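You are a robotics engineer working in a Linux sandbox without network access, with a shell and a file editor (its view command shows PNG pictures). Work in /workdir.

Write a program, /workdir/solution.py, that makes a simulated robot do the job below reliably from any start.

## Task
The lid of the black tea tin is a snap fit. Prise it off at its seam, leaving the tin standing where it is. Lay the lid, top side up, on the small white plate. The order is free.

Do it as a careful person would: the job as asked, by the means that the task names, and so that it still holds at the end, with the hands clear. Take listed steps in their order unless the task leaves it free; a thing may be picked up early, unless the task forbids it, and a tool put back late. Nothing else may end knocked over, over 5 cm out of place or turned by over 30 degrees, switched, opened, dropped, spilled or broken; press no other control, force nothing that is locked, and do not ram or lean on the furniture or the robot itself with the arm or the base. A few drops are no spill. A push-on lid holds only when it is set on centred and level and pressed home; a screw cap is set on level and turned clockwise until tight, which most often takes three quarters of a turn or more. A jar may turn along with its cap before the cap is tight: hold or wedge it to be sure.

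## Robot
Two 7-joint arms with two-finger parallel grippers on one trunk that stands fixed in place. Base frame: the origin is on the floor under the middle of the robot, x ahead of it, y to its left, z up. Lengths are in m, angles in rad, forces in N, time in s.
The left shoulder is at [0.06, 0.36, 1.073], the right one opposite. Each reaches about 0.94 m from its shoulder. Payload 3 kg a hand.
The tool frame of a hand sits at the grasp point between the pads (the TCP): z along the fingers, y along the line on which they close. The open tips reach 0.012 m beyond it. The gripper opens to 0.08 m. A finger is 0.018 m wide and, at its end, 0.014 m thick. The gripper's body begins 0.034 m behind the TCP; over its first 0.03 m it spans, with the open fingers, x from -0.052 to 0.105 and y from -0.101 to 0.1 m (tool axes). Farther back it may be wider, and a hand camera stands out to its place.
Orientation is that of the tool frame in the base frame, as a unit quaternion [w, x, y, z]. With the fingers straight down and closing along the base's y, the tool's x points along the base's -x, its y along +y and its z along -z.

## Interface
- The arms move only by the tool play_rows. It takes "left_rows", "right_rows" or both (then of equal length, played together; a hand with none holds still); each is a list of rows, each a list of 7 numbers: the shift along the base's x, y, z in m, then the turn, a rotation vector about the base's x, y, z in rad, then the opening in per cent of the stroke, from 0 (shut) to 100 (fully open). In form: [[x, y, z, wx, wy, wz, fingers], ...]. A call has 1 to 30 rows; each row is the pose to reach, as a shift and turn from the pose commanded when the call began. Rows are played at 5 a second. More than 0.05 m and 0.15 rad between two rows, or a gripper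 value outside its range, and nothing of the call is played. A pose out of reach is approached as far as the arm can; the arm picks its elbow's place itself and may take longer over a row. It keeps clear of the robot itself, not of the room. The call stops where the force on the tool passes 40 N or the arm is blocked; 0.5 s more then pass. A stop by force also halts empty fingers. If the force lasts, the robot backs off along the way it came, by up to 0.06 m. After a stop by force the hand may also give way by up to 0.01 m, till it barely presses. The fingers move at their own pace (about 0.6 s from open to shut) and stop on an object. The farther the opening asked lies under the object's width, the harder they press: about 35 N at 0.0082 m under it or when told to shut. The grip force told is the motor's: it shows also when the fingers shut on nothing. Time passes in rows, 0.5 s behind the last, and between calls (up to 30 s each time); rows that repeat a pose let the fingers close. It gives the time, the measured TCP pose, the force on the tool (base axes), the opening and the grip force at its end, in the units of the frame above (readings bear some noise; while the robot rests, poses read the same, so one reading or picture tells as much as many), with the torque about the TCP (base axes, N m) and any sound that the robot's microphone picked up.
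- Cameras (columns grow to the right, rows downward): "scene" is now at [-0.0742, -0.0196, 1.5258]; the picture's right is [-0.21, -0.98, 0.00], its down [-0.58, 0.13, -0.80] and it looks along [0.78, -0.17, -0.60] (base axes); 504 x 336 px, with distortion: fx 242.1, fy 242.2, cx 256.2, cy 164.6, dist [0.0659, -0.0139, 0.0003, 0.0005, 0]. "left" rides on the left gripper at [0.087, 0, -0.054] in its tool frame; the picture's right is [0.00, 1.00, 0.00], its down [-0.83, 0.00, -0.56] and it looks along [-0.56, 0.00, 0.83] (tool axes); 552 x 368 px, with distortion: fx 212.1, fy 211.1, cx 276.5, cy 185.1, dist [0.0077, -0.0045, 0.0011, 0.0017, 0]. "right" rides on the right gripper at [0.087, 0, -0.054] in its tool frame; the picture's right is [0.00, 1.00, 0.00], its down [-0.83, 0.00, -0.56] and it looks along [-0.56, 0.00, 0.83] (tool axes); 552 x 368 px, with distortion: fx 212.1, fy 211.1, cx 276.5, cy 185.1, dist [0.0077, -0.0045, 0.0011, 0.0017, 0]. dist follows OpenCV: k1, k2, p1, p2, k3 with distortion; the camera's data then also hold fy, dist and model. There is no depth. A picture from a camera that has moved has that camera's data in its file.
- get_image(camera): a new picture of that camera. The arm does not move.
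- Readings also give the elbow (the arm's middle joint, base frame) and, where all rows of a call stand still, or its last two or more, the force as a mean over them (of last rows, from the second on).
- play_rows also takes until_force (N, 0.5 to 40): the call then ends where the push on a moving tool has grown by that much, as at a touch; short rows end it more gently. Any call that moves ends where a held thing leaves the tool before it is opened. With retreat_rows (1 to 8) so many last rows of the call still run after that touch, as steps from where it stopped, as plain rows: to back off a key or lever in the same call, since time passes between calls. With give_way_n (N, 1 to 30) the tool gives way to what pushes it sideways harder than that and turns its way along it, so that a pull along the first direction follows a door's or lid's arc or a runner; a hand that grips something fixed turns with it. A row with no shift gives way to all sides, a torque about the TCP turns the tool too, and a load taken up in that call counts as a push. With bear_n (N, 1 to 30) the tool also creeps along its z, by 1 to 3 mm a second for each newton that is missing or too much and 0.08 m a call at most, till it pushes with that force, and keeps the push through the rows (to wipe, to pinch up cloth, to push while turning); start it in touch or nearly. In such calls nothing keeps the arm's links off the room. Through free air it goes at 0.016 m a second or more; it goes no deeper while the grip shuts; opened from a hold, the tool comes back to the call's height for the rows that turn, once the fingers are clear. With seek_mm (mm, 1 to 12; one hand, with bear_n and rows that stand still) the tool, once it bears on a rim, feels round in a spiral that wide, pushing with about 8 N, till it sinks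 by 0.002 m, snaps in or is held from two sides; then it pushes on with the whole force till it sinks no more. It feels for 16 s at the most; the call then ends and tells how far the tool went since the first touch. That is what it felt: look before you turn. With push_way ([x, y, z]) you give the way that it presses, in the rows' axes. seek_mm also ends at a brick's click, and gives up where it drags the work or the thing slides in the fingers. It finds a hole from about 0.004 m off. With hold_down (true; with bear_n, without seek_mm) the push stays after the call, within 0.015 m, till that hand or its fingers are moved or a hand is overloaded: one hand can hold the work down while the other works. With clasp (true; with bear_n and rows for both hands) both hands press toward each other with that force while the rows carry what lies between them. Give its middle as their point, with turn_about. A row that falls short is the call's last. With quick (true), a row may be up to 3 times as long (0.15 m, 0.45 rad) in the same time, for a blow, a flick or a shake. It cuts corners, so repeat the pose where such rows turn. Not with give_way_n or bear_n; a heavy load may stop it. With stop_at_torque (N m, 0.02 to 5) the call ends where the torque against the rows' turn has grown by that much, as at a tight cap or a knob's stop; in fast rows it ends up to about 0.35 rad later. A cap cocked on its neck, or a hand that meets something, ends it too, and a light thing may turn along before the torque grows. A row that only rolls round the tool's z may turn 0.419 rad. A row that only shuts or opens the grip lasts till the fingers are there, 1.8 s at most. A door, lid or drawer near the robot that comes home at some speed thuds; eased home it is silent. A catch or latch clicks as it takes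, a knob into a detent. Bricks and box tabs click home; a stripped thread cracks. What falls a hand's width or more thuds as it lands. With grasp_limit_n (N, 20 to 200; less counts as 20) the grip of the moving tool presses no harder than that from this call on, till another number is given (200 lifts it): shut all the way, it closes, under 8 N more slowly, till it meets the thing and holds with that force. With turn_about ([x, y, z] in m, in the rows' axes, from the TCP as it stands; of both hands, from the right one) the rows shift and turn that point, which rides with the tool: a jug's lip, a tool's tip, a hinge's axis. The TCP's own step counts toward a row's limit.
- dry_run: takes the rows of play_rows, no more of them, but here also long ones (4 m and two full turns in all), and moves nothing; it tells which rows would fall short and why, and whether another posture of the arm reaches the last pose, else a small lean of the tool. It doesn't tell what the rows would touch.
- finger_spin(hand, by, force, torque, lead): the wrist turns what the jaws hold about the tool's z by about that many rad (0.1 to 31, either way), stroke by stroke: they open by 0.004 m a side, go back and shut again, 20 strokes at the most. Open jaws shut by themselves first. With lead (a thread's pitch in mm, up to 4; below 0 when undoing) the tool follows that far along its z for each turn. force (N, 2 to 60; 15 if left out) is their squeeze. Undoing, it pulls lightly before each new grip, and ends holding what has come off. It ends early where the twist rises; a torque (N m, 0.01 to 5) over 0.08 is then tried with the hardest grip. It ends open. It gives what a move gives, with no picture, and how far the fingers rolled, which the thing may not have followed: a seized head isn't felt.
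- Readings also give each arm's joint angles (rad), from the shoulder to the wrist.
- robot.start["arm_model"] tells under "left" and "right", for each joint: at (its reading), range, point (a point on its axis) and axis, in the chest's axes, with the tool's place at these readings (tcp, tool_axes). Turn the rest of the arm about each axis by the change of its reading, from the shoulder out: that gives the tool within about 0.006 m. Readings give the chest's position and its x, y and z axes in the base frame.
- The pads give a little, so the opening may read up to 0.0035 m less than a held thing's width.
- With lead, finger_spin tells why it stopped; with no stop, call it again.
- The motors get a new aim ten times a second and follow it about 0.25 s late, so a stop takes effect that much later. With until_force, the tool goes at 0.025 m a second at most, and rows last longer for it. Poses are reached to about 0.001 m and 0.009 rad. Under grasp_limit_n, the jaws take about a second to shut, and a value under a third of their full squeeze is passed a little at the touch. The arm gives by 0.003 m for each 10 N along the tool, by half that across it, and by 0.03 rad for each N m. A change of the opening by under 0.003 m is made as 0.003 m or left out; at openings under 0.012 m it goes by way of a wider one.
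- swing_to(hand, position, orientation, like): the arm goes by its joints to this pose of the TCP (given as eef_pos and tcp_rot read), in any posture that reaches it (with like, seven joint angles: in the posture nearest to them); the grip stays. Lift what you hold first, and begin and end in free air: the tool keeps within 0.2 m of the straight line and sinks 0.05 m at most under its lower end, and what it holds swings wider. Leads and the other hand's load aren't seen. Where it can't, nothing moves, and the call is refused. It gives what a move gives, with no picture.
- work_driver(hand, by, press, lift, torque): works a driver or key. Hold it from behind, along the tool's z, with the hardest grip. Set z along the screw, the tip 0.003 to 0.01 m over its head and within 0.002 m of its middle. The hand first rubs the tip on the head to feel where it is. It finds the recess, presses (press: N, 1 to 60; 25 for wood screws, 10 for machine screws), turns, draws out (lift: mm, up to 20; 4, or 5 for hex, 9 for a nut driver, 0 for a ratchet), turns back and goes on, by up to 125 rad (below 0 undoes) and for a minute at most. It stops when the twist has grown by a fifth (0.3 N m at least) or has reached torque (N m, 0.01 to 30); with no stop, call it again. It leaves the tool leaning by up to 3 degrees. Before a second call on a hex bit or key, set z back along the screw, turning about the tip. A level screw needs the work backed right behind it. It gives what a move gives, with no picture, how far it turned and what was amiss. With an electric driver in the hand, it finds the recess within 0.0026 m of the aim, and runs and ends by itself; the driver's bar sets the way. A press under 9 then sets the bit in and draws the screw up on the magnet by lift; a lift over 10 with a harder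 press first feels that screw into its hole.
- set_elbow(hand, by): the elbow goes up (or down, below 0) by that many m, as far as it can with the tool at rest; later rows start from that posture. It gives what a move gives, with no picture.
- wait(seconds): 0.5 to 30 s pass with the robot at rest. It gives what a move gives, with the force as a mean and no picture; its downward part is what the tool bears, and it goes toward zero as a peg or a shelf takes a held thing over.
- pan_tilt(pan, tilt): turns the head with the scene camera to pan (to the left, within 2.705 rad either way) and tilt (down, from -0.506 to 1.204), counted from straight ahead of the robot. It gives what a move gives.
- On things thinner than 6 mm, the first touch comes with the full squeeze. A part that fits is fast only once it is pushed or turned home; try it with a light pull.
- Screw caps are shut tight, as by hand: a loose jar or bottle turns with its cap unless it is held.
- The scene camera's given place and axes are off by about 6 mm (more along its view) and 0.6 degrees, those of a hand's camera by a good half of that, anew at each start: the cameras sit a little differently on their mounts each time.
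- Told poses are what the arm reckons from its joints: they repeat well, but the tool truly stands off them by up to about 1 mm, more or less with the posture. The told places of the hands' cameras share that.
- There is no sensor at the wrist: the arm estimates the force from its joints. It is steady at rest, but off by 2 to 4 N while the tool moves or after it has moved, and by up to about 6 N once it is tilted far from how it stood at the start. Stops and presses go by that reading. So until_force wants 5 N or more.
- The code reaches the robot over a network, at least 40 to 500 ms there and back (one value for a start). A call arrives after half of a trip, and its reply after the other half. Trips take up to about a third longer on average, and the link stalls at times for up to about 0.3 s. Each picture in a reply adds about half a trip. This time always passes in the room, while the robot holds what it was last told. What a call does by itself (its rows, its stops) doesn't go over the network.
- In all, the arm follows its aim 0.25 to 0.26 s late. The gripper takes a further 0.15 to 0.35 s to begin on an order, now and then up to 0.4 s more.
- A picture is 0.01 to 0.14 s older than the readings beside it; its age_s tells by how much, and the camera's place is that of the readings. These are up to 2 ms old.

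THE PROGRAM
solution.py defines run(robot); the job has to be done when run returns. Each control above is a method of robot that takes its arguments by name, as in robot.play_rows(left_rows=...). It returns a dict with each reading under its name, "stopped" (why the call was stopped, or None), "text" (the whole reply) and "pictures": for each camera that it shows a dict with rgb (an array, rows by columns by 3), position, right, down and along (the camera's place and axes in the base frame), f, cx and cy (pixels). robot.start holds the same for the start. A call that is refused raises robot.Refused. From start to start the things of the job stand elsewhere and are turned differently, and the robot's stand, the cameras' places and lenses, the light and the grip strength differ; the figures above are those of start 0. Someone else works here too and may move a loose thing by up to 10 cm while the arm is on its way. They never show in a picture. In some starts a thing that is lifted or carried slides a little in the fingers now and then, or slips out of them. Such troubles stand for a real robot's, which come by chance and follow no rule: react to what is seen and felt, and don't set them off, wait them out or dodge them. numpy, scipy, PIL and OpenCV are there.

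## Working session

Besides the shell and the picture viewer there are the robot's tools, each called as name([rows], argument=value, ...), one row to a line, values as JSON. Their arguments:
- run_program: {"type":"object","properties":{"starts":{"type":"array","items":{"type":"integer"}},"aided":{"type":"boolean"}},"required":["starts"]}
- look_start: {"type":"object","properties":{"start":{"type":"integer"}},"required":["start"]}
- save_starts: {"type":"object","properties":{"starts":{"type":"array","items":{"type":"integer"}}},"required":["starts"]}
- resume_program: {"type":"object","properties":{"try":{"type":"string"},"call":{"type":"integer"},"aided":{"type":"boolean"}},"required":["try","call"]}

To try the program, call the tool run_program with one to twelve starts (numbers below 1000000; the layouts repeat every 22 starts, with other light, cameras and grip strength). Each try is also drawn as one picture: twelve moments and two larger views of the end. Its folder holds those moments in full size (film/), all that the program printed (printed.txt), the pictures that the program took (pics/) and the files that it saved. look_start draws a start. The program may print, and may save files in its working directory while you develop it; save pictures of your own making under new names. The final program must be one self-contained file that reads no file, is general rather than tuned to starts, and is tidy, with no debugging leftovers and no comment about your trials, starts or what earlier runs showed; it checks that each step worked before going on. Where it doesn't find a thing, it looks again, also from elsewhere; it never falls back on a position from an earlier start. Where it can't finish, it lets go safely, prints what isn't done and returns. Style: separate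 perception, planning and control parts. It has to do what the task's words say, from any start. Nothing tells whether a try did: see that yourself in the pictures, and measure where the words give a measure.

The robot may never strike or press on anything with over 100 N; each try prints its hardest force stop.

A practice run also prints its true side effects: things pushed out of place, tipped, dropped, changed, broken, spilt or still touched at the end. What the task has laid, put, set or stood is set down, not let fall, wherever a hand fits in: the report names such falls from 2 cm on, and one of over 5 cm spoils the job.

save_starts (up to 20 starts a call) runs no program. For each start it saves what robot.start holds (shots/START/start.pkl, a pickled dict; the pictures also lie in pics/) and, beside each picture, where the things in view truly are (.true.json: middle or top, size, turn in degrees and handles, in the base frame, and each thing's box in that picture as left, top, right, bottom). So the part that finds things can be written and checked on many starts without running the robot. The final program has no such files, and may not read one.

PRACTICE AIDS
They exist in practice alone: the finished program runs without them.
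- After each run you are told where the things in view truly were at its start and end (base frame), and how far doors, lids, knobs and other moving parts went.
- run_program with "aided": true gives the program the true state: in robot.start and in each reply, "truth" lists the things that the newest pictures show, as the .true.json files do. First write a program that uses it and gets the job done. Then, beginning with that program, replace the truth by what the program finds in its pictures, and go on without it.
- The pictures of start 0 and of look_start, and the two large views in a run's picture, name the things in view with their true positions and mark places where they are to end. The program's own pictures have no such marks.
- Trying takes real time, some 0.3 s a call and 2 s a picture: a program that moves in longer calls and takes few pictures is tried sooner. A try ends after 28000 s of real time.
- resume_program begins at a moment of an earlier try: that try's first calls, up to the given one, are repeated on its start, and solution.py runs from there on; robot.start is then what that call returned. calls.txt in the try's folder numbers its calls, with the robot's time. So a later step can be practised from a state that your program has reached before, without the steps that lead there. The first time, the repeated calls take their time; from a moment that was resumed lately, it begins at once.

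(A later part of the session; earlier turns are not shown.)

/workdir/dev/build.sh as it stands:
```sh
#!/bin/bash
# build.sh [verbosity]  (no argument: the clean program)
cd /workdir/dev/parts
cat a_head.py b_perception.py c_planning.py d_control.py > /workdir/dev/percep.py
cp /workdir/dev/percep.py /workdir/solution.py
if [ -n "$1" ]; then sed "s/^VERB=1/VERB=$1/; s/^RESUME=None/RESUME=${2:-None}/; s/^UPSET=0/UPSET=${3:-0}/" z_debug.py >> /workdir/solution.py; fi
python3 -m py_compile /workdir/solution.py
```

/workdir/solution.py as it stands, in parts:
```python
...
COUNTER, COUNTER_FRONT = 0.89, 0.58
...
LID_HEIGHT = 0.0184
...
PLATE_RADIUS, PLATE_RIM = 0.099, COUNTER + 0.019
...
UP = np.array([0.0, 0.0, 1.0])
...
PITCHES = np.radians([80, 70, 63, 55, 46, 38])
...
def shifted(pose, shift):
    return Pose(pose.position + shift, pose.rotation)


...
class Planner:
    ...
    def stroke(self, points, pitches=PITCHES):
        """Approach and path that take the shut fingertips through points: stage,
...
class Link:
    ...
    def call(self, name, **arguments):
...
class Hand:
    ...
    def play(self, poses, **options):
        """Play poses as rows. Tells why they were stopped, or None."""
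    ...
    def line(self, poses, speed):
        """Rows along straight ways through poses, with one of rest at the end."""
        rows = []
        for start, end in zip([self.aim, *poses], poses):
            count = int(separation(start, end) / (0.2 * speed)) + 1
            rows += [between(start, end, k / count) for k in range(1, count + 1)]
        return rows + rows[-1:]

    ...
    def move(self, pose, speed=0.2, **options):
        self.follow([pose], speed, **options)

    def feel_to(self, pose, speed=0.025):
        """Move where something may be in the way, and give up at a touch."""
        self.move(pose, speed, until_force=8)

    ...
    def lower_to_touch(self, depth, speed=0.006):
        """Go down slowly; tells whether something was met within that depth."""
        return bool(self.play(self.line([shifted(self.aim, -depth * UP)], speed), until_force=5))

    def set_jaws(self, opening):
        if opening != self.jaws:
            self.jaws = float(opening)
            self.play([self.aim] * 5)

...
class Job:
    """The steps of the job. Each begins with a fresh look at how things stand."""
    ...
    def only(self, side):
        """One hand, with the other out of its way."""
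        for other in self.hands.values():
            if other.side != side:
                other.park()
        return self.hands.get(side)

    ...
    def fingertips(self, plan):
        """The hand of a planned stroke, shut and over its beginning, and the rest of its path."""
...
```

```bash
cd /workdir && cat dev/parts/b_perception.py; sed -n 232,256p dev/parts/c_planning.py
```

```text
# ---------------------------------------------------------------- perception

class View:
    """A picture with its camera, which stands where it is told to or at a given pose."""

    def __init__(self, picture, camera=None):
        self.picture = picture
        self.rgb = np.asarray(picture["rgb"], np.float32)
        self.position, self.axes = camera or Pose(
            np.array(picture["position"], float),
            np.array([picture[k] for k in ("right", "down", "along")], float).T)
        self.free = np.ones(self.rgb.shape[:2], np.float32)

    def project(self, points):
        """Pixels of points; those far outside the lens's field are put off the picture."""
        p = self.picture
        local = (points - self.position) @ self.axes
        depth = np.maximum(local[..., 2], 1e-4)
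        x, y = local[..., 0] / depth, local[..., 1] / depth
        outside = x * x + y * y > 3.5
        r2 = np.minimum(x * x + y * y, 3.5)
        k1, k2, p1, p2, k3 = p.get("dist", (0,) * 5)
        gain = 1 + r2 * (k1 + r2 * (k2 + r2 * k3))
        u = x * gain + ~outside * (2 * p1 * x * y + p2 * (r2 + 2 * x * x))
        v = y * gain + ~outside * (2 * p2 * x * y + p1 * (r2 + 2 * y * y))
        pixels = np.stack([p["cx"] + p["f"] * u, p["cy"] + p.get("fy", p["f"]) * v], -1)
        return np.clip(pixels, -1e4, 1e4)

    def sample(self, image, points):
        """Values of an image at points of the room, and whether these are in view."""
        pixels = self.project(points)
        where = [pixels[..., 1], pixels[..., 0]]
        return (map_coordinates(image, where, order=1),
                map_coordinates(self.free, where, order=1) > 0.99)

    def hide(self, corners):
        """Leave out the pixels that a convex body covers."""
        cv2.fillConvexPoly(self.free, cv2.convexHull(self.project(corners).astype(np.int32)), 0)

    def hide_fingers(self, tool, opening):
        for sign in (-1, 1):
            corners = [(x, sign * (opening / 2 + y), z)
                       for x in (-0.011, 0.011)
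                       for y, z in ((-0.001, 0.014), (0.017, 0.014), (-0.001, -0.007),
                                    (0.006, -0.034), (0.034, -0.034))]
            self.hide(tool.position + np.array(corners) @ tool.rotation.T)

    def hide_box(self, centre, yaw, half, bottom, top):
        self.hide(np.array([flat(centre) + np.sqrt(2) * half * direction(yaw + np.pi / 4 * k) + z * UP
                            for k in (1, 3, 5, 7) for z in (bottom, top)]))

    def pixel_size(self, point):
        return np.linalg.norm(point - self.position) / self.picture["f"]


def calibrate_mount(picture, tool, opening):
    """A hand camera's pose in the tool frame, from where it sees the corner between
    the dark pad and the white back of each finger."""
    view = View(picture)
    shade = gaussian_filter(np.sqrt(view.rgb.mean(2)), 0.8)
    shifts = np.stack(np.meshgrid(*[np.arange(-26, 26, 0.25)] * 2), -1).reshape(-1, 2)
    along = np.linspace(0.15, 0.8, 8)[:, None]
    corners, seen = [], []
    for sign in (-1, 1):
        corner = (PAD_CORNER + [0, opening / 2, 0]) * [1, sign, 1]
        border = np.vstack([corner + along * [0, 0, 0.016], corner + along * [-0.0175, 0, 0]])
        pixels = view.project(tool.position + border @ tool.rotation.T)
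        u, v = (pixels[:, None] + shifts).transpose(2, 0, 1)
        step = (map_coordinates(shade, [v, u + sign], order=1)
                - map_coordinates(shade, [v, u - sign], order=1))
        corners.append(tool.position + tool.rotation @ corner)
        seen.append(view.project(corners[-1]) + shifts[np.sqrt(step.clip(0)).sum(0).argmax()])

    def camera(errors):
        return Pose(view.position + 0.003 * errors[:3], turn(0.004 * errors[3:]) @ view.axes)

    def misfit(errors):
        return np.r_[(View(picture, camera(errors)).project(np.array(corners)) - seen).ravel() / 0.3, errors]

    best = camera(least_squares(misfit, np.zeros(6)).x)
    return Pose(tool.rotation.T @ (best.position - tool.position), tool.rotation.T @ best.rotation)


def plan_view(view, image, middle, half, height, step):
    """An image seen from straight above, at a given height: points, values, visibility."""
    xs, ys = (m + np.arange(-h, h + step / 2, step) for m, h in zip(middle, half))
    points = np.stack(np.meshgrid(xs, ys, [height], indexing="ij"), -1)[:, :, 0]
    return (points, *view.sample(image, points))


def masked_mean(values, visible, kernel, share):
    """Mean under a sliding kernel; NaN where less than `share` of it is in view."""
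    kernel = (kernel / kernel.sum()).astype(np.float32)
    total, weight = (cv2.filter2D(a.astype(np.float32), -1, kernel, borderType=cv2.BORDER_CONSTANT)
                     for a in (values * visible, visible))
    return np.where(weight > share, total / np.maximum(weight, share), np.nan)


def kernel_offsets(reach, step):
    ticks = np.arange(-round(reach / step), round(reach / step) + 1) * step
    return np.stack(np.meshgrid(ticks, ticks, indexing="ij"), -1)


def edge_offsets(view, image, points, normals, reach):
    """Along each normal, how far off the image rises most, and by how much."""
    gap = max(0.0006, view.pixel_size(points.mean(0)))
    offsets = np.linspace(-reach, reach, 61)
    line = points[:, None] + offsets[:, None] * normals[:, None]
    inner, inner_seen = view.sample(image, line - gap * normals[:, None])
    outer, outer_seen = view.sample(image, line + gap * normals[:, None])
    rise = (outer - inner) * (inner_seen & outer_seen).all(1, keepdims=True)
    return offsets[rise.argmax(1)], rise.max(1), (inner_seen & outer_seen).all(1)


def robust_solve(matrix, values, scale):
    """Least squares that disregards values lying well over `scale` off the fit."""
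    solution = np.zeros(matrix.shape[1])
    for width in scale * np.array([8, 4, 2, 1, 1, 1]):
        weight = 1 / (1 + ((matrix @ solution - values) / width) ** 2)
        solution = np.linalg.solve((matrix.T * weight ** 2) @ matrix + 1e-6 * np.eye(len(solution)),
                                   (matrix.T * weight ** 2) @ values)
    return solution, np.abs(matrix @ solution - values) < 1.5 * scale


def lid_outline(lid):
    """Points round the top edge of a lid, and their outward normals."""
    straight = LID_HALF - LID_CORNER
    side = [([LID_HALF, t, 0], [1, 0, 0]) for t in np.linspace(-straight, straight, 17)]
    side += [([straight, straight, 0] + LID_CORNER * direction(a), direction(a))
             for a in np.linspace(0, np.pi / 2, 9)[1:-1]]
    points, normals = (np.vstack([np.array(part) @ turn((lid.yaw + k * np.pi / 2) * UP).T for k in range(4)])
                       for part in zip(*side))
    return lid.centre + points + np.outer(points @ lid.slope, UP), normals


def counter_relative(view):
    """The picture's three colours as shares of the counter's own."""
    rgb = gaussian_filter(view.rgb, (0.6, 0.6, 0))
    points, _, visible = plan_view(view, view.free, WORK_MIDDLE, (0.22, 0.4), COUNTER, 0.005)
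    u, v = np.round(view.project(points[visible])).astype(int).T
    counter = np.median(rgb[v, u] if len(u) > 50 else rgb.reshape(-1, 3), axis=0)
    return (rgb / counter).transpose(2, 0, 1)


def lid_shade(view):
    """High on the counter and low on the lid, whose black has a bluish sheen at
    some angles. Strong blue, like that of the tiles, counts as light."""
    red, green, blue = counter_relative(view)
    return (green - (blue - green).clip(0) + 4 * (green - red - 0.12).clip(0)).clip(0.1, 0.82)


def peaks(scores, points, middle, half, least):
    """The best few places of a score map within `half` of `middle`, best first."""
    scores = np.where((np.abs(points - middle)[..., :2] > half).any(-1), -1, np.nan_to_num(scores, nan=-1))
    places = []
    while scores.max() > least and len(places) < 3:
        places.append(points[np.unravel_index(scores.argmax(), scores.shape)])
        scores[np.linalg.norm(points - places[-1], axis=-1) < 0.06] = -1
    return places


def spot_lid(view, top, middle, half):
    """Places where a dark patch of the lid's size stands out, its top at a given height."""
    step = 0.003
    points, shade, visible = plan_view(view, lid_shade(view), middle, np.add(half, 0.06), top, step)
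    offsets = kernel_offsets(0.06, step)
    radius = np.linalg.norm(offsets, axis=-1)
    behind = (offsets * (offsets + (middle - view.position)[:2])).sum(-1) > 0
    scores = (masked_mean(shade, visible, (radius > 0.044) & (radius < 0.056) & behind, 0.4)
              - masked_mean(shade, visible, radius < 0.038, 0.7))
    return peaks(scores, points, middle, half, 0.22)


def lid_guesses(view, shade, spot, slope):
    """The few places and turns round a spot at which the lid's outline has most contrast."""
    gap = max(0.002, view.pixel_size(spot))
    shifts = np.pad(kernel_offsets(0.021, 0.003).reshape(-1, 1, 2), ((0, 0), (0, 0), (0, 1)))
    guesses = []
    for yaw in np.arange(0, np.pi / 2, np.pi / 24):
        points, normals = lid_outline(Found(spot, yaw, slope))
        far = ((points - view.position) * normals).sum(1) > -0.002
        (inner, inner_seen), (outer, outer_seen) = (
            view.sample(shade, shifts + (points + sign * gap * normals)[far]) for sign in (-1, 1))
        contrast = (np.log(outer.clip(0.1) / inner.clip(0.1)).clip(-1, 1) * inner_seen * outer_seen).mean(1)
        guesses.append((contrast.max(), Found(spot + shifts[contrast.argmax(), 0], yaw, slope)))
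    return [lid for _, lid in sorted(guesses, key=lambda guess: -guess[0])[:3]]


def fit_lid(view, shade, lid):
    """Fit the lid's outline where it borders on the background. Gives the share
    of that outline which the picture bears out, and the lid."""
    pixel = view.pixel_size(lid.centre)
    for reach in (0.005, 0.004, 0.003, 0.003):
        points, normals = lid_outline(lid)
        offset, rise, seen = edge_offsets(view, shade, points, normals, max(reach, 2 * pixel))
        seen &= ((points - view.position) * normals).sum(1) > -0.002
        used = seen & (rise > 0.08)
        if used.sum() < 25:
            return 0.0, lid
        lever = np.cross(points - lid.centre, normals)[:, 2] / LID_HALF
        matrix = np.column_stack([normals[:, :2], lever, np.ones(len(points))])[used]
        keep_size = [0, 0, 0, 2.0]
        change, agree = robust_solve(np.vstack([matrix, keep_size]), np.r_[offset[used], 0], 0.0003 + 0.4 * pixel)
        lid = Found(lid.centre + [change[0], change[1], 0], lid.yaw + change[2] / LID_HALF, lid.slope)
    if abs(change[3]) > 0.002 + pixel:
        return 0.0, lid
    return (agree[:-1] * (rise[used] / 0.27).clip(0, 1)).sum() / seen.sum(), lid


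def lid_fits(view, shade, rough, least):
    """The lids at or near a rough one, and as high as that, of whose outline the
    picture bears out at least a given share. The best comes first."""
    spots = spot_lid(view, rough.centre[2], rough.centre, NEAR)
    if spots:
        spots.append(rough.centre)  # a shadow beside the lid draws the dark patch aside
    fits = [fit_lid(view, shade, guess) for spot in spots for guess in lid_guesses(view, shade, spot, rough.slope)]
    return [lid for share, lid in sorted(fits, key=lambda fit: -fit[0]) if share > least]


def dark_share(view, shade, lid):
    """How much of what is in view inside a lid's outline is dark."""
    spokes = lid_outline(lid)[0] - lid.centre
    values, seen = view.sample(shade, lid.centre + np.multiply.outer([0.3, 0.55, 0.7, 0.85], spokes))
    return (seen & (values < 0.55)).sum() / max(1, seen.sum())


def find_lid(view, top, near):
    """The lid as seen from above, near a place and with its top at a given height, or None."""
    shade = lid_shade(view)
    lids = lid_fits(view, shade, Found(flat(near) + top * UP, 0.0), 0.5)
    return next((lid for lid in lids if dark_share(view, shade, lid) > 0.75), None)


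def track_lid(view, lid):
    """A known lid in a new picture, or None. Only its outline counts, since from
    close by its top mirrors the room."""
    return next(iter(lid_fits(view, lid_shade(view), lid, 0.4)), None)


def cocked(lid):
    """A lid on the tin, tipped along its heading so that its near wall stands on the brim."""
    ahead = direction(lid.yaw)
    return Found(flat(lid.centre) + 0.005 * ahead + (TIN_TOP + COCKED_RISE) * UP, lid.yaw, -COCKED_SLOPE * ahead)


def sits_cocked(view, lid):
    """Whether, seen from the front, the tin's bright neck shows where a level lid's black wall would be."""
    face = flat(lid.centre) - TIN_GRIP / 2 * direction(lid.yaw) + SEAM * UP
    neck = [face + aside * direction(lid.yaw + np.pi / 2) + height * UP
            for aside, height in product(np.linspace(-0.03, 0.03, 31), (0.006, 0.008, 0.010))]
    shade, seen = view.sample(lid_shade(view), np.array(neck))
    return (seen & (shade > 0.3)).mean() > 0.4


def whiteness(view):
    """High on the plate: the blue that the yellowish counter lacks, without the tiles' blue."""
    red, _, blue = counter_relative(view)
    return np.log(np.minimum(blue, 1.6 * red).clip(0.5, 3.5))


def spot_plate(view, middle, half):
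    """Places where a white disc of the plate's size stands out."""
    step = 0.005
    points, white, visible = plan_view(view, whiteness(view), middle, np.add(half, 0.13), PLATE_RIM, step)
    beyond = np.linalg.norm(kernel_offsets(0.125, step), axis=-1) - PLATE_RADIUS
    scores = (masked_mean(white, visible, (beyond > -0.03) & (beyond < -0.003), 0.3)
              - masked_mean(white, visible, (beyond > 0.003) & (beyond < 0.025), 0.25))
    return peaks(scores, points, middle, half, 0.15)


def fit_plate(view, white, centre):
    """Fit the plate's rim. Gives the share of it which the picture bears out, and the plate."""
    normals = np.array([direction(a) for a in np.arange(0, 2 * np.pi, np.pi / 60)])
    pixel = view.pixel_size(centre)
    for reach in (0.02, 0.01, 0.006):
        offset, fall, seen = edge_offsets(view, -white, centre + PLATE_RADIUS * normals, normals,
                                          max(reach, 2 * pixel))
        used = seen & (fall > 0.08)
        if used.sum() < 25:
            return 0.0, None
        matrix = np.column_stack([normals[:, :2], np.ones(len(normals))])[used]
        keep_size = [0, 0, 2.0]
        change, agree = robust_solve(np.vstack([matrix, keep_size]), np.r_[offset[used], 0], 0.001 + 0.5 * pixel)
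        centre = centre + [change[0], change[1], 0]
    if abs(change[2]) > 0.005 + pixel:
        return 0.0, None
    return agree[:-1].sum() / seen.sum(), Found(centre, 0.0)


def find_plate(view, middle, half):
    """The plate, within `half` of `middle`, or None."""
    white = whiteness(view)
    for spot in spot_plate(view, middle, half):
        share, plate = fit_plate(view, white, spot)
        if share > 0.6:
            return plate
    return None


def find_cutlery(view, middle, half):
    """Points along the thin grey strip that stands out most on the yellowish counter, if any does."""
    step = 0.002
    red, _, blue = counter_relative(view).clip(0.15)
    points, grey, visible = plan_view(view, np.log(blue / red), middle, half, COUNTER + 0.004, step)
    offsets, strips = kernel_offsets(0.054, step), []
    for heading in np.arange(0, np.pi, np.pi / 24):
        along, across = (offsets @ direction(angle)[:2] for angle in (heading, heading + np.pi / 2))
        left, strip, right = (masked_mean(grey, visible, (abs(along) < 0.05) & (abs(across - aside) < 0.0035), 0.9)
                              for aside in (-0.011, 0, 0.011))
        scores = np.nan_to_num(strip - np.maximum(left, right))
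        strips.append((scores.max(), points[np.unravel_index(scores.argmax(), scores.shape)], heading))
    score, place, heading = max(strips, key=lambda strip: strip[0])
    return [place + along * direction(heading) for along in np.linspace(-0.1, 0.1, 9) if score > 0.14]
    tops = [next((top for top in CARRY_TOPS if passes_tin(lid._replace(centre=lid.centre + top * UP), hold, tin)),
                 CARRY_TOPS[-1]) for lid in lids]
    droop = 0.05 * np.linalg.norm(start.slope)
    path = [hold_pose(lid._replace(centre=lid.centre + (top + droop) * UP), hold)
            for lid, top in zip(lids, maximum_filter1d(tops, 3))]
    return path + [at_height(path[-1], hold_pose(Found(CARRY_TOPS[0] * UP, 0), hold).position[2])]


def passes_tin(lid, hold, tin):
    """Whether a lid held lower than the tin's top, and the hand on it, are clear of the tin."""
    gaps = distance_to_tin(hand_balls(hold_pose(lid, hold)), tin) - HAND_BALLS[:, 3]
    return distance_to_tin(lid.centre, tin) > 0.07 and gaps.min() > 0.02


def flip_path(lid, flip):
    """The hand pinches a wall of the upturned lid, lifts it, rolls half a turn and
    stands it on its far edge. It leans the lid back, which pivots between the pads,
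    and lets it down along the inner finger, so that it comes to lie on the spot."""
    pinch = hold_pose(lid, flip.hold)
    far_edge = pinch.rotation.T @ (lid.centre + LID_WALL * direction(lid.yaw) - pinch.position)
    level = tool_rotation(flip.heading, np.radians(13))
    foot, axis = flip.spot + 0.055 * direction(flip.heading), level[:, 1]
    stand = Pose(foot - level @ far_edge, level)
    lean = [Pose(foot + turn(angle * axis) @ (stand.position - foot) - 0.001 * UP, turn(-0.3 * angle * axis) @ level)
            for angle in (0.2, 0.4, 0.65)]
```

```bash
cd /workdir && grep -E "stage slide|touch|followed|!!" runs/097_start274/log.txt | cut -c1-190 | head -50; echo; grep -E "stage|find lid|!!" runs/097_start267/log.txt | cut -c1-150 | sed -n 8,50p
```

```text
  #59 !! Trouble ('released',)
  #88 touch True tipz 0.9082 F [0.7 0.4 0.4] lid(845 125 890-908 y59 t0)
#97 stage slide left heading -17 pitch 70 side_up top t186 lid(845 125 890-908 y59 t0)
  #102 touch True tipz 0.9081 F [-0.2 -1.1  1.3] lid(845 125 890-908 y59 t0)
  #103 followed z0.9191 o0.0 F [ 1.2 -0.7 -1.1] lid(837 125 890-908 y57 t0) sid(842 275 890-910 y10 t0) sw0.00 q6 0.41
#112 stage slide left heading -17 pitch 80 side_up top t234 lid(837 125 890-908 y57 t0)
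  #117 touch True tipz 0.9081 F [-0.3 -0.5  1.3] lid(837 125 890-908 y57 t0)
  #118 followed z0.9180 o0.0 F [ 1.6 -0.7 -0.4] lid(827 126 890-908 y60 t0) sid(842 275 890-910 y10 t0) sw0.02 q6 0.69
#127 stage slide left heading -17 pitch 80 side_up top t282 lid(827 126 890-908 y60 t0)
  #132 touch True tipz 0.9081 F [-0.9 -0.6  2.6] lid(827 126 890-908 y60 t0)
  #133 followed z0.9177 o0.0 F [-0.1 -1.1 -0.4] lid(823 129 890-908 y60 t0) sid(842 275 890-910 y10 t0) sw0.02 q6 0.69
#142 stage slide left heading -17 pitch 80 side_up top t330 lid(823 129 890-908 y60 t0)
  #147 touch True tipz 0.9081 F [-0.6  0.8  2. ] lid(823 129 890-908 y60 t0)
  #148 followed z0.9183 o0.0 F [ 1.5 -0.3  0.6] lid(818 129 890-908 y59 t0) sid(842 275 890-910 y10 t0) sw0.02 q6 0.69
#157 stage slide left heading -17 pitch 80 side_up top t378 lid(818 129 890-908 y59 t0)
  #162 touch True tipz 0.9082 F [ 0.2 -0.8  0.7] lid(818 129 890-908 y59 t0)
  #163 followed z0.9181 o0.0 F [ 1.  -0.8  0.9] lid(814 126 890-908 y57 t0) sid(842 275 890-910 y10 t0) sw0.01 q6 0.69
#172 stage slide left heading -17 pitch 80 side_up top t429 lid(814 126 890-908 y57 t0)
  #177 touch True tipz 0.9079 F [-0.6 -0.6  1.8] lid(814 126 890-908 y57 t0)
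  #178 followed z0.9182 o0.0 F [ 0.2 -2.1 -1.4] lid(811 126 890-908 y61 t0) sid(842 275 890-910 y10 t0) sw0.01 q6 0.69
#187 stage slide left heading -18 pitch 80 side_up top t478 lid(811 126 890-908 y61 t0)
  #192 touch True tipz 0.9081 F [ 0.9 -0.6  1.6] lid(811 126 890-908 y61 t0)
  #193 followed z0.9176 o0.0 F [ 0.7 -1.1  0.4] lid(807 125 890-908 y61 t0) sid(842 275 890-910 y10 t0) sw0.01 q6 0.69
#202 stage slide left heading -18 pitch 80 side_up top t525 lid(807 125 890-908 y61 t0)
  #207 touch True tipz 0.9082 F [-0.4  0.2  1.1] lid(807 125 890-908 y61 t0)
  #208 followed z0.9174 o0.0 F [2.4 0.6 0.6] lid(802 124 890-908 y62 t0) sid(842 275 890-910 y10 t0) sw0.02 q6 0.69
#217 stage slide left heading -18 pitch 80 side_up top t574 lid(802 124 890-908 y62 t0)
  #222 touch True tipz 0.9079 F [ 0.3 -0.9  2.4] lid(802 124 890-908 y62 t0)
  #223 !! Trouble ('the left hand did not get where it should (stopped in row 14 (left hand): the force on the tool passed its limit at 40 N (the readings are from afte
  #223 followed z0.9189 o0.0 F [-0.3 -0.5  1.2] lid(798 125 890-908 y62 t0) sid(842 275 890-910 y10 t0) sw0.03 q6 0.72
#232 stage slide left heading -18 pitch 80 side_up top t620 lid(798 125 890-908 y62 t0)
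  #237 touch True tipz 0.9081 F [-0.2 -0.9  1. ] lid(798 125 890-908 y62 t0)
  #238 followed z0.9177 o0.0 F [ 0.4 -1.   0.3] lid(791 126 891-910 y61 t1) sid(842 275 890-910 y10 t0) sw0.02 q6 0.69
#247 stage slide left heading -18 pitch 80 side_up top t668 lid(790 126 890-908 y63 t0)
  #252 touch True tipz 0.9082 F [1.1 0.2 1.6] lid(790 126 890-908 y63 t0)
  #253 followed z0.9191 o0.0 F [ 1.2 -1.4  3.5] lid(783 128 890-922 y63 t10) sid(842 275 890-910 y10 t0) sw0.02 q6 0.69
#262 stage slide left heading -18 pitch 80 side_up top t717 lid(787 127 890-908 y63 t0)
  #267 touch True tipz 0.9081 F [-0.2 -0.4  1.5] lid(787 127 890-908 y63 t0)
  #268 followed z0.9177 o0.0 F [ 0.3 -2.6 -0.2] lid(789 125 890-908 y62 t0) sid(842 275 890-910 y10 t0) sw0.03 q6 0.61
#277 stage slide left heading -18 pitch 80 side_up top t767 lid(789 125 890-908 y62 t0)
  #282 touch True tipz 0.9082 F [-0.1  0.4  1.9] lid(789 125 890-908 y62 t0)
  #283 followed z0.9174 o0.0 F [1.1 0.2 0.3] lid(781 128 890-908 y64 t0) sid(842 275 890-910 y10 t0) sw0.03 q6 0.62
#292 stage slide left heading -18 pitch 80 side_up top t818 lid(781 128 890-908 y64 t0)
  #297 touch True tipz 0.9080 F [-0.3  0.6  1.5] lid(781 128 890-908 y64 t0)
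  #298 followed z0.9180 o0.0 F [ 1.2 -0.8  0.3] lid(772 130 890-908 y64 t0) sid(842 275 890-910 y10 t0) sw0.02 q6 0.61
  #329 touch True tipz 0.9140 F [2.1 0.4 2.2] lid(816 276 896-918 y-7 t3)

  #42 v8 find lid camz 1.30: err -0.5 0.1 yaw 0.1
  #44 v9 find lid camz 1.17: err -0.0 -0.3 yaw 0.4
  #46 v10 find lid camz 1.13: err 0.0 -0.5 yaw 0.6
  #60 !! Trouble ('released',)
  #68 v12 find lid camz 1.27: err 18.3 -4.0 yaw -2.7
  #68 v13 find lid camz 1.27: err 12.6 -3.3 yaw -3.5
#68 stage nudge left heading -9 pitch 46 side_up None t123 lid(902 164 888-942 y-1 t19)
  #82 v15 find lid camz 1.27: err -1.5 -0.7 yaw -0.1
#82 stage feel left heading -16 pitch 70 side_up None t162 lid(874 132 890-908 y-17 t0)
  #96 v17 find lid camz 1.27: err -0.5 -0.9 yaw -0.0
#96 stage slide left heading -16 pitch 70 side_up top t197 lid(874 132 890-908 y-17 t0)
  #111 v19 find lid camz 1.27: err -0.2 -1.8 yaw -0.6
#111 stage slide left heading -15 pitch 70 side_up top t244 lid(863 137 890-908 y-18 t0)
  #126 v21 find lid camz 1.27: err -1.5 -2.6 yaw 0.5
#126 stage carry left heading -18 pitch 46 side_up top t290 lid(853 142 890-908 y-18 t0)
  #128 v22 find lid camz 1.30: err 1.3 1.3 yaw 0.6
  #130 v23 find lid camz 1.07: err 0.9 -0.5 yaw 0.3
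  #132 v24 find lid camz 1.03: err 0.9 -0.6 yaw 0.4
  #141 !! Trouble ('the left hand did not get where it should (stopped in row 9 (left hand): the held thing left the tool; the commanded pose is now t
  #150 v26 find lid camz 1.27: err 23.7 -2.8 yaw -0.8
  #150 v27 find lid camz 1.27: err 18.9 -2.3 yaw -1.6
#150 stage nudge left heading -8 pitch 46 side_up None t335 lid(895 179 888-944 y-16 t20)
  #164 v29 find lid camz 1.27: err 3.6 0.8 yaw -12.4
#164 stage feel left heading -15 pitch 70 side_up None t374 lid(859 150 890-908 y-35 t0)
  #178 v31 find lid camz 1.27: err 3.3 1.4 yaw -11.7
#178 stage carry left heading 43 pitch 55 side_up top t408 lid(859 150 890-908 y-35 t0)
  #180 v32 find lid camz 1.29: err -1.1 0.4 yaw 0.9
  #180 !! Trouble ('the lid is no longer where it was seen',)
  #186 v34 find lid camz 1.27: err 2.1 1.2 yaw 0.7
#186 stage nudge left heading -11 pitch 63 side_up None t424 lid(859 150 890-908 y-35 t0)
  #200 v36 find lid camz 1.27: err 7.5 0.7 yaw 1.7
#200 stage nudge left heading -11 pitch 63 side_up None t461 lid(859 150 890-908 y-35 t0)
  #214 v38 find lid camz 1.27: err 5.7 1.5 yaw -12.3
#214 stage feel left heading -15 pitch 70 side_up None t497 lid(859 150 890-908 y-35 t0)
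  #228 v40 find lid camz 1.27: err 6.4 1.4 yaw -13.4
#228 stage carry left heading 42 pitch 55 side_up top t531 lid(859 150 890-908 y-35 t0)
  #230 v41 find lid camz 1.29: err -0.8 1.1 yaw 0.7
  #230 !! Trouble ('the lid is no longer where it was seen',)
  #236 v43 find lid camz 1.27: err 6.5 0.8 yaw -12.7
#236 stage nudge left heading -11 pitch 63 side_up None t546 lid(859 150 890-908 y-35 t0)
  #250 v45 find lid camz 1.27: err 6.7 0.9 yaw -2.7
#250 stage nudge left heading -11 pitch 63 side_up None t582 lid(859 150 890-908 y-35 t0)
  #264 v47 find lid camz 1.27: err 6.9 1.9 yaw -13.3
```

```bash
cd /workdir && grep -l "stage slide" runs/0{89,90,91,92,93,94}_*/log.txt | while read f; do echo $f; grep -E "stage slide|followed" $f | cut -c1-130 | head -8; done; sed -n 92,100p runs/097_start274/calls.txt | cut -c1-120; grep end runs/097_start274/log.txt
```

```text
runs/093_start256/log.txt
#92 stage slide left heading -24 pitch 70 side_up inside t208 lid(751 65 890-908 y163 t180)
  #98 followed z0.9069 o0.0 F [1.9 1.5 4.9] lid(667 32 890-908 y147 t180) sid(697 211 890-910 y125 t0) sw0.02 q6 0.30
#107 stage slide left heading -30 pitch 46 side_up inside t258 lid(665 32 890-908 y148 t180)
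  #115 followed z0.9071 o0.0 F [0.  3.4 3.6] lid(697 -243 890-908 y148 t180) sid(697 211 890-910 y125 t0) sw0.40 q6 0.31
  #135 followed z0.9511 o2.1 F [-1.   1.6  0.6] lid(831 -462 904-988 y141 t80) sid(697 211 890-910 y125 t0) sw0.33 q6 0.99
92 180.9 s swing_to
93 180.9 s get_image
94 184.0 s play_rows
95 184.0 s get_image
96 185.8 s play_rows
97 185.8 s get_image
98 199.5 s swing_to
99 201.7 s play_rows
100 205.0 s play_rows
end lid(816 276 896-918 y-7 t2) tea(829 -33 890-1003 y55 t0)grep: runs/094_*/log.txt: No such file or directory
```

```bash
cd /workdir && cp -r dev/parts dev/parts_v7 && cat > dev/parts/z_exp.py <<'E'

def run(robot):
    job=Job(robot); pl=job.plan; pl.tin=np.array([.829,-.033,0]); pl.plate=np.array([.842,.275,PLATE_RIM])
    def lid():
        for t in job.link.call('get_image',camera='scene')['truth']:
            if t['name']=='lid': return np.array([*t['centre'][:2],COUNTER+LID_HEIGHT])
        return L[0]
    L=[np.array([.845,.125,COUNTER+LID_HEIGHT])]
    for press,jaws,speed,pit,way in ((.0012,0,.025,1,(-1,0,0)),(.007,0,.025,1,(-1,0,0)),(.003,30,.025,1,(-1,0,0)),(.003,0,.006,1,(-1,0,0)),(.003,0,.025,3,(-1,0,0)),(.003,0,.025,1,(0,-1,0)),(.003,0,.025,3,(1,0,0))):
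        c=L[0]; way=np.array(way,float)
        st=pl.stroke(np.linspace(c-.01*way,c+.02*way,3),PITCHES[pit:pit+1])
        if not st: print('no plan'); continue
        with job.fingertips(st) as (hand,path):
            hand.set_jaws(jaws)
            hand.feel_to(shifted(path[0],.025*UP)); hand.lower_to_touch(.03)
            hand.move(shifted(path[0],-press*UP),.01); F=job.link.state[hand.side+'_wrist_force']
            hand.play(hand.line([shifted(p,-press*UP) for p in path],speed)); F2=job.link.state[hand.side+'_wrist_force']
        job.only(None)
        L[0]=lid(); print(press,jaws,speed,pit,way,'moved',np.round((L[0]-c)*1000,1),np.round(F,1),np.round(F2,1))
E
dev/build.sh 2 "(0.829,-0.033)"; cat dev/parts/z_exp.py >> solution.py; python3 -m py_compile solution.py
```

```text
(no output)
```

resume_program(try="097_start274", call=97, aided=true)

```text
start 274: the program ran to its end; ended at 428 s after 90 calls; force stops 0; side effects: tea tin/cap was dropped, not set down; picture: runs/098_start274/film.png
truly, at the start (base frame, m): tea tin middle [0.829, -0.031, 0.946], turned 54.0 degrees; lid middle [0.829, -0.031, 0.997], turned 54.0 degrees; side plate middle [0.842, 0.275, 0.9], turned 10.0 degrees; table spoon middle [0.802, -0.174, 0.895], turned -90.0 degrees; gas range oven dial middle [0.555, 0.447, 0.803], turned to 0.0 degrees (shut 0.0, open 260.0)
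truly, at the end (base frame, m): tea tin middle [0.829, -0.033, 0.946], turned 55.0 degrees; lid middle [0.834, 0.119, 0.899], turned 59.0 degrees; side plate middle [0.842, 0.275, 0.9], turned 10.0 degrees
truly, parts that move: gas range oven dial turns from 0 (shut) to 260 (open) degrees: 0 at the start, 0 to 0 on the way, 0 at the end; pot cabinet drawer slides from 0 (shut) to 390 (open) mm: 0 at the start, 0 to 0 on the way, 0 at the end
0.0012 0 0.025 1 [-1.  0.  0.] moved [-7.  0.  0.] [ 0.5 -1.2  2.6] [1.7 0.5 2.4]
0.007 0 0.025 1 [-1.  0.  0.] moved [-1.  0.  0.] [-1.8 -1.   9.5] [ 7.2 -0.5 17.9]
0.003 30 0.025 1 [-1.  0.  0.] moved [-5.  0.  0.] [-1.8 -0.2  5.6] [ 2.5 -0.2  4.6]
0.003 0 0.006 1 [-1.  0.  0.] moved [-2.  0.  0.] [-0.6 -0.6  6.6] [ 2.9 -1.4  5.2]
0.003 0 0.025 3 [-1.  0.  0.] moved [-4.  0.  0.] [-1.2  0.2  5.4] [ 3.  -0.4  3.9]
0.003 0 0.025 1 [ 0. -1.  0.] moved [ 0. -5.  0.] [-0.4  0.1  5.6] [0.4 1.8 6.2]
0.003 0 0.025 3 [1. 0. 0.] moved [ 8. -1.  0.] [0.1 0.6 5.5] [-4.1 -0.9  5.6]
```

```bash
cd /workdir && cat dev/mc.py; cat dev/parts/z_rand.py; nproc
```

```text
import sys,pickle,json,time,numpy as np
sys.path.insert(0,'/workdir/dev')
from percep import *
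from multiprocessing import Pool
def layout(s):
    st=pickle.load(open(f'/workdir/shots/{s}/start.pkl','rb')); t=json.load(open(f'/workdir/shots/{s}/pics/000_scene.true.json'))
    t={x['name']:x for x in (t if isinstance(t,list) else t['things'])}
    return st,flat(t['tea tin']['centre']),flat(t['side plate']['centre'])
def one(a):
    s,k=a; st,tin,plate=layout(s); rng=np.random.default_rng(s*100+k)
    pl=Planner([ArmModel(st,x) for x in SIDES]); pl.tin,pl.plate=tin,plate
    while True:
        u=rng.uniform(.15,1); p=tin+u*(plate-tin)+np.r_[rng.normal(0,.02+.05*(1-u),2),0]
        if np.linalg.norm(p-tin)>.088 and p[0]>.62: break
    up='inside' if rng.random()<.6 else 'top'; lid=Found(p+(COUNTER+LID_HEIGHT)*UP,rng.uniform(0,1.57)); steps=[]; t0=time.time(); ok=False; p0=p; up0=up
    r=np.linalg.norm(p-plate)
    if r<.02: lid=Found(p+(PLATE_WELL+LID_HEIGHT)*UP,lid.yaw)
    elif r<.14:
        n=pl.nudge(lid,np.zeros(3))
        if not n: return s,k,False,np.round(p0[:2],2),up0,['no nudge r%.3f'%r],time.time()-t0
        path=n[1]; way=unit(flat(path[-1].position-path[2].position)); tip=flat(path[-1].position+path[-1].rotation@[-FINGER_HALF,0,TIP]); e=tip+.057*way
        steps.append('nudge%d'%np.degrees(np.arcsin(-path[0].rotation[2,2]))+n[0].side[0])
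        if np.linalg.norm(e-plate)<.07: lid=Found(plate-.01*way+(PLATE_WELL+LID_HEIGHT)*UP,lid.yaw)
        else: lid=Found(plate+.146*unit(e-plate)+(COUNTER+LID_HEIGHT)*UP,lid.yaw)
    if not pl.stroke([lid.centre-(LID_HEIGHT-LID_STEP)*UP]): return s,k,False,np.round(p0[:2],2),up0,steps+['no feel',np.round(lid.centre[:2],2)],time.time()-t0
    for _ in range(8):
        onp=np.linalg.norm(flat(lid.centre-plate))<.05
        if up=='top' and (pl.carry(lid) or onp): ok=True; break
        if up=='inside' and not onp and (f:=pl.flip(lid)):
            lid=Found(f[1].spot+LID_HEIGHT*UP,f[1].heading); up='top'; steps.append('flip'); continue
        sl=pl.slide(lid,up,True); nm='slide'
        if not sl and up=='inside' and (l:=pl.fetch(lid)):
            lid=l[2]; steps.append('fetch' if onp else 'FETCH'); continue
        if not sl: sl=pl.slide(lid,up,False); nm='ANYSLIDE'
        if sl:
            pl.bad_spots.append(lid.centre); P=sl[1][-1]; lid=Found(flat(P.position+P.rotation@[-FINGER_HALF,0,TIP])+(COUNTER+LID_HEIGHT)*UP+np.r_[rng.normal(0,.008,2),0],lid.yaw+rng.normal(0,.12)); steps.append(nm); continue
        steps.append(('stuck',up,np.round(lid.centre[:2],2).tolist())); break
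    return s,k,ok,np.round(p0[:2],2),up0,steps,time.time()-t0
if __name__=='__main__':
    n=int(sys.argv[1]); L=eval(sys.argv[2]) if len(sys.argv)>2 else range(22)
    with Pool(2) as p: R=p.map(one,[(s,k) for s in L for k in range(n)],1)
    print('ok',sum(r[2] for r in R),'of',len(R),'time mean %.1f max %.1f'%(np.mean([r[6] for r in R]),max(r[6] for r in R)))
    for r in R:
        if not r[2] or len(r[5])>3 or any(x in('FETCH','ANYSLIDE') for x in map(str,r[5])): print(*r[:6],'%.0fs'%r[6])

_lay=Job.lay; _D=[0]
def _rlay(self,hand,drop,hold):
    if _D[0]: return _lay(self,hand,drop,hold)
    _D[0]=1; rng=np.random.default_rng(int(self.plan.tin[0]*1e7))
    poses=hand.line(carry_path(self.lid,drop,hold,self.plan.tin),.1)[:30]
    j=int(rng.uniform(.1,.8)*len(poses)); rows=[hand.row(p) for p in poses[:j+4]]
    for r in rows[max(0,j-1):]: r[6]=100.
    hand.jaws=100.; self.link.call('play_rows',**{hand.side+'_rows':rows}); hand.aim=hand.pose
    self.link.call('wait',seconds=1); L=_T['lid']
    _log('CASE j',j,len(poses),'dtin %.0f'%(1000*np.linalg.norm(flat(np.array(L['centre'])-self.plan.tin))),_tr('lid'),_tr('tea tin'))
    raise Trouble('released')
Job.lay=_rlay
2
```

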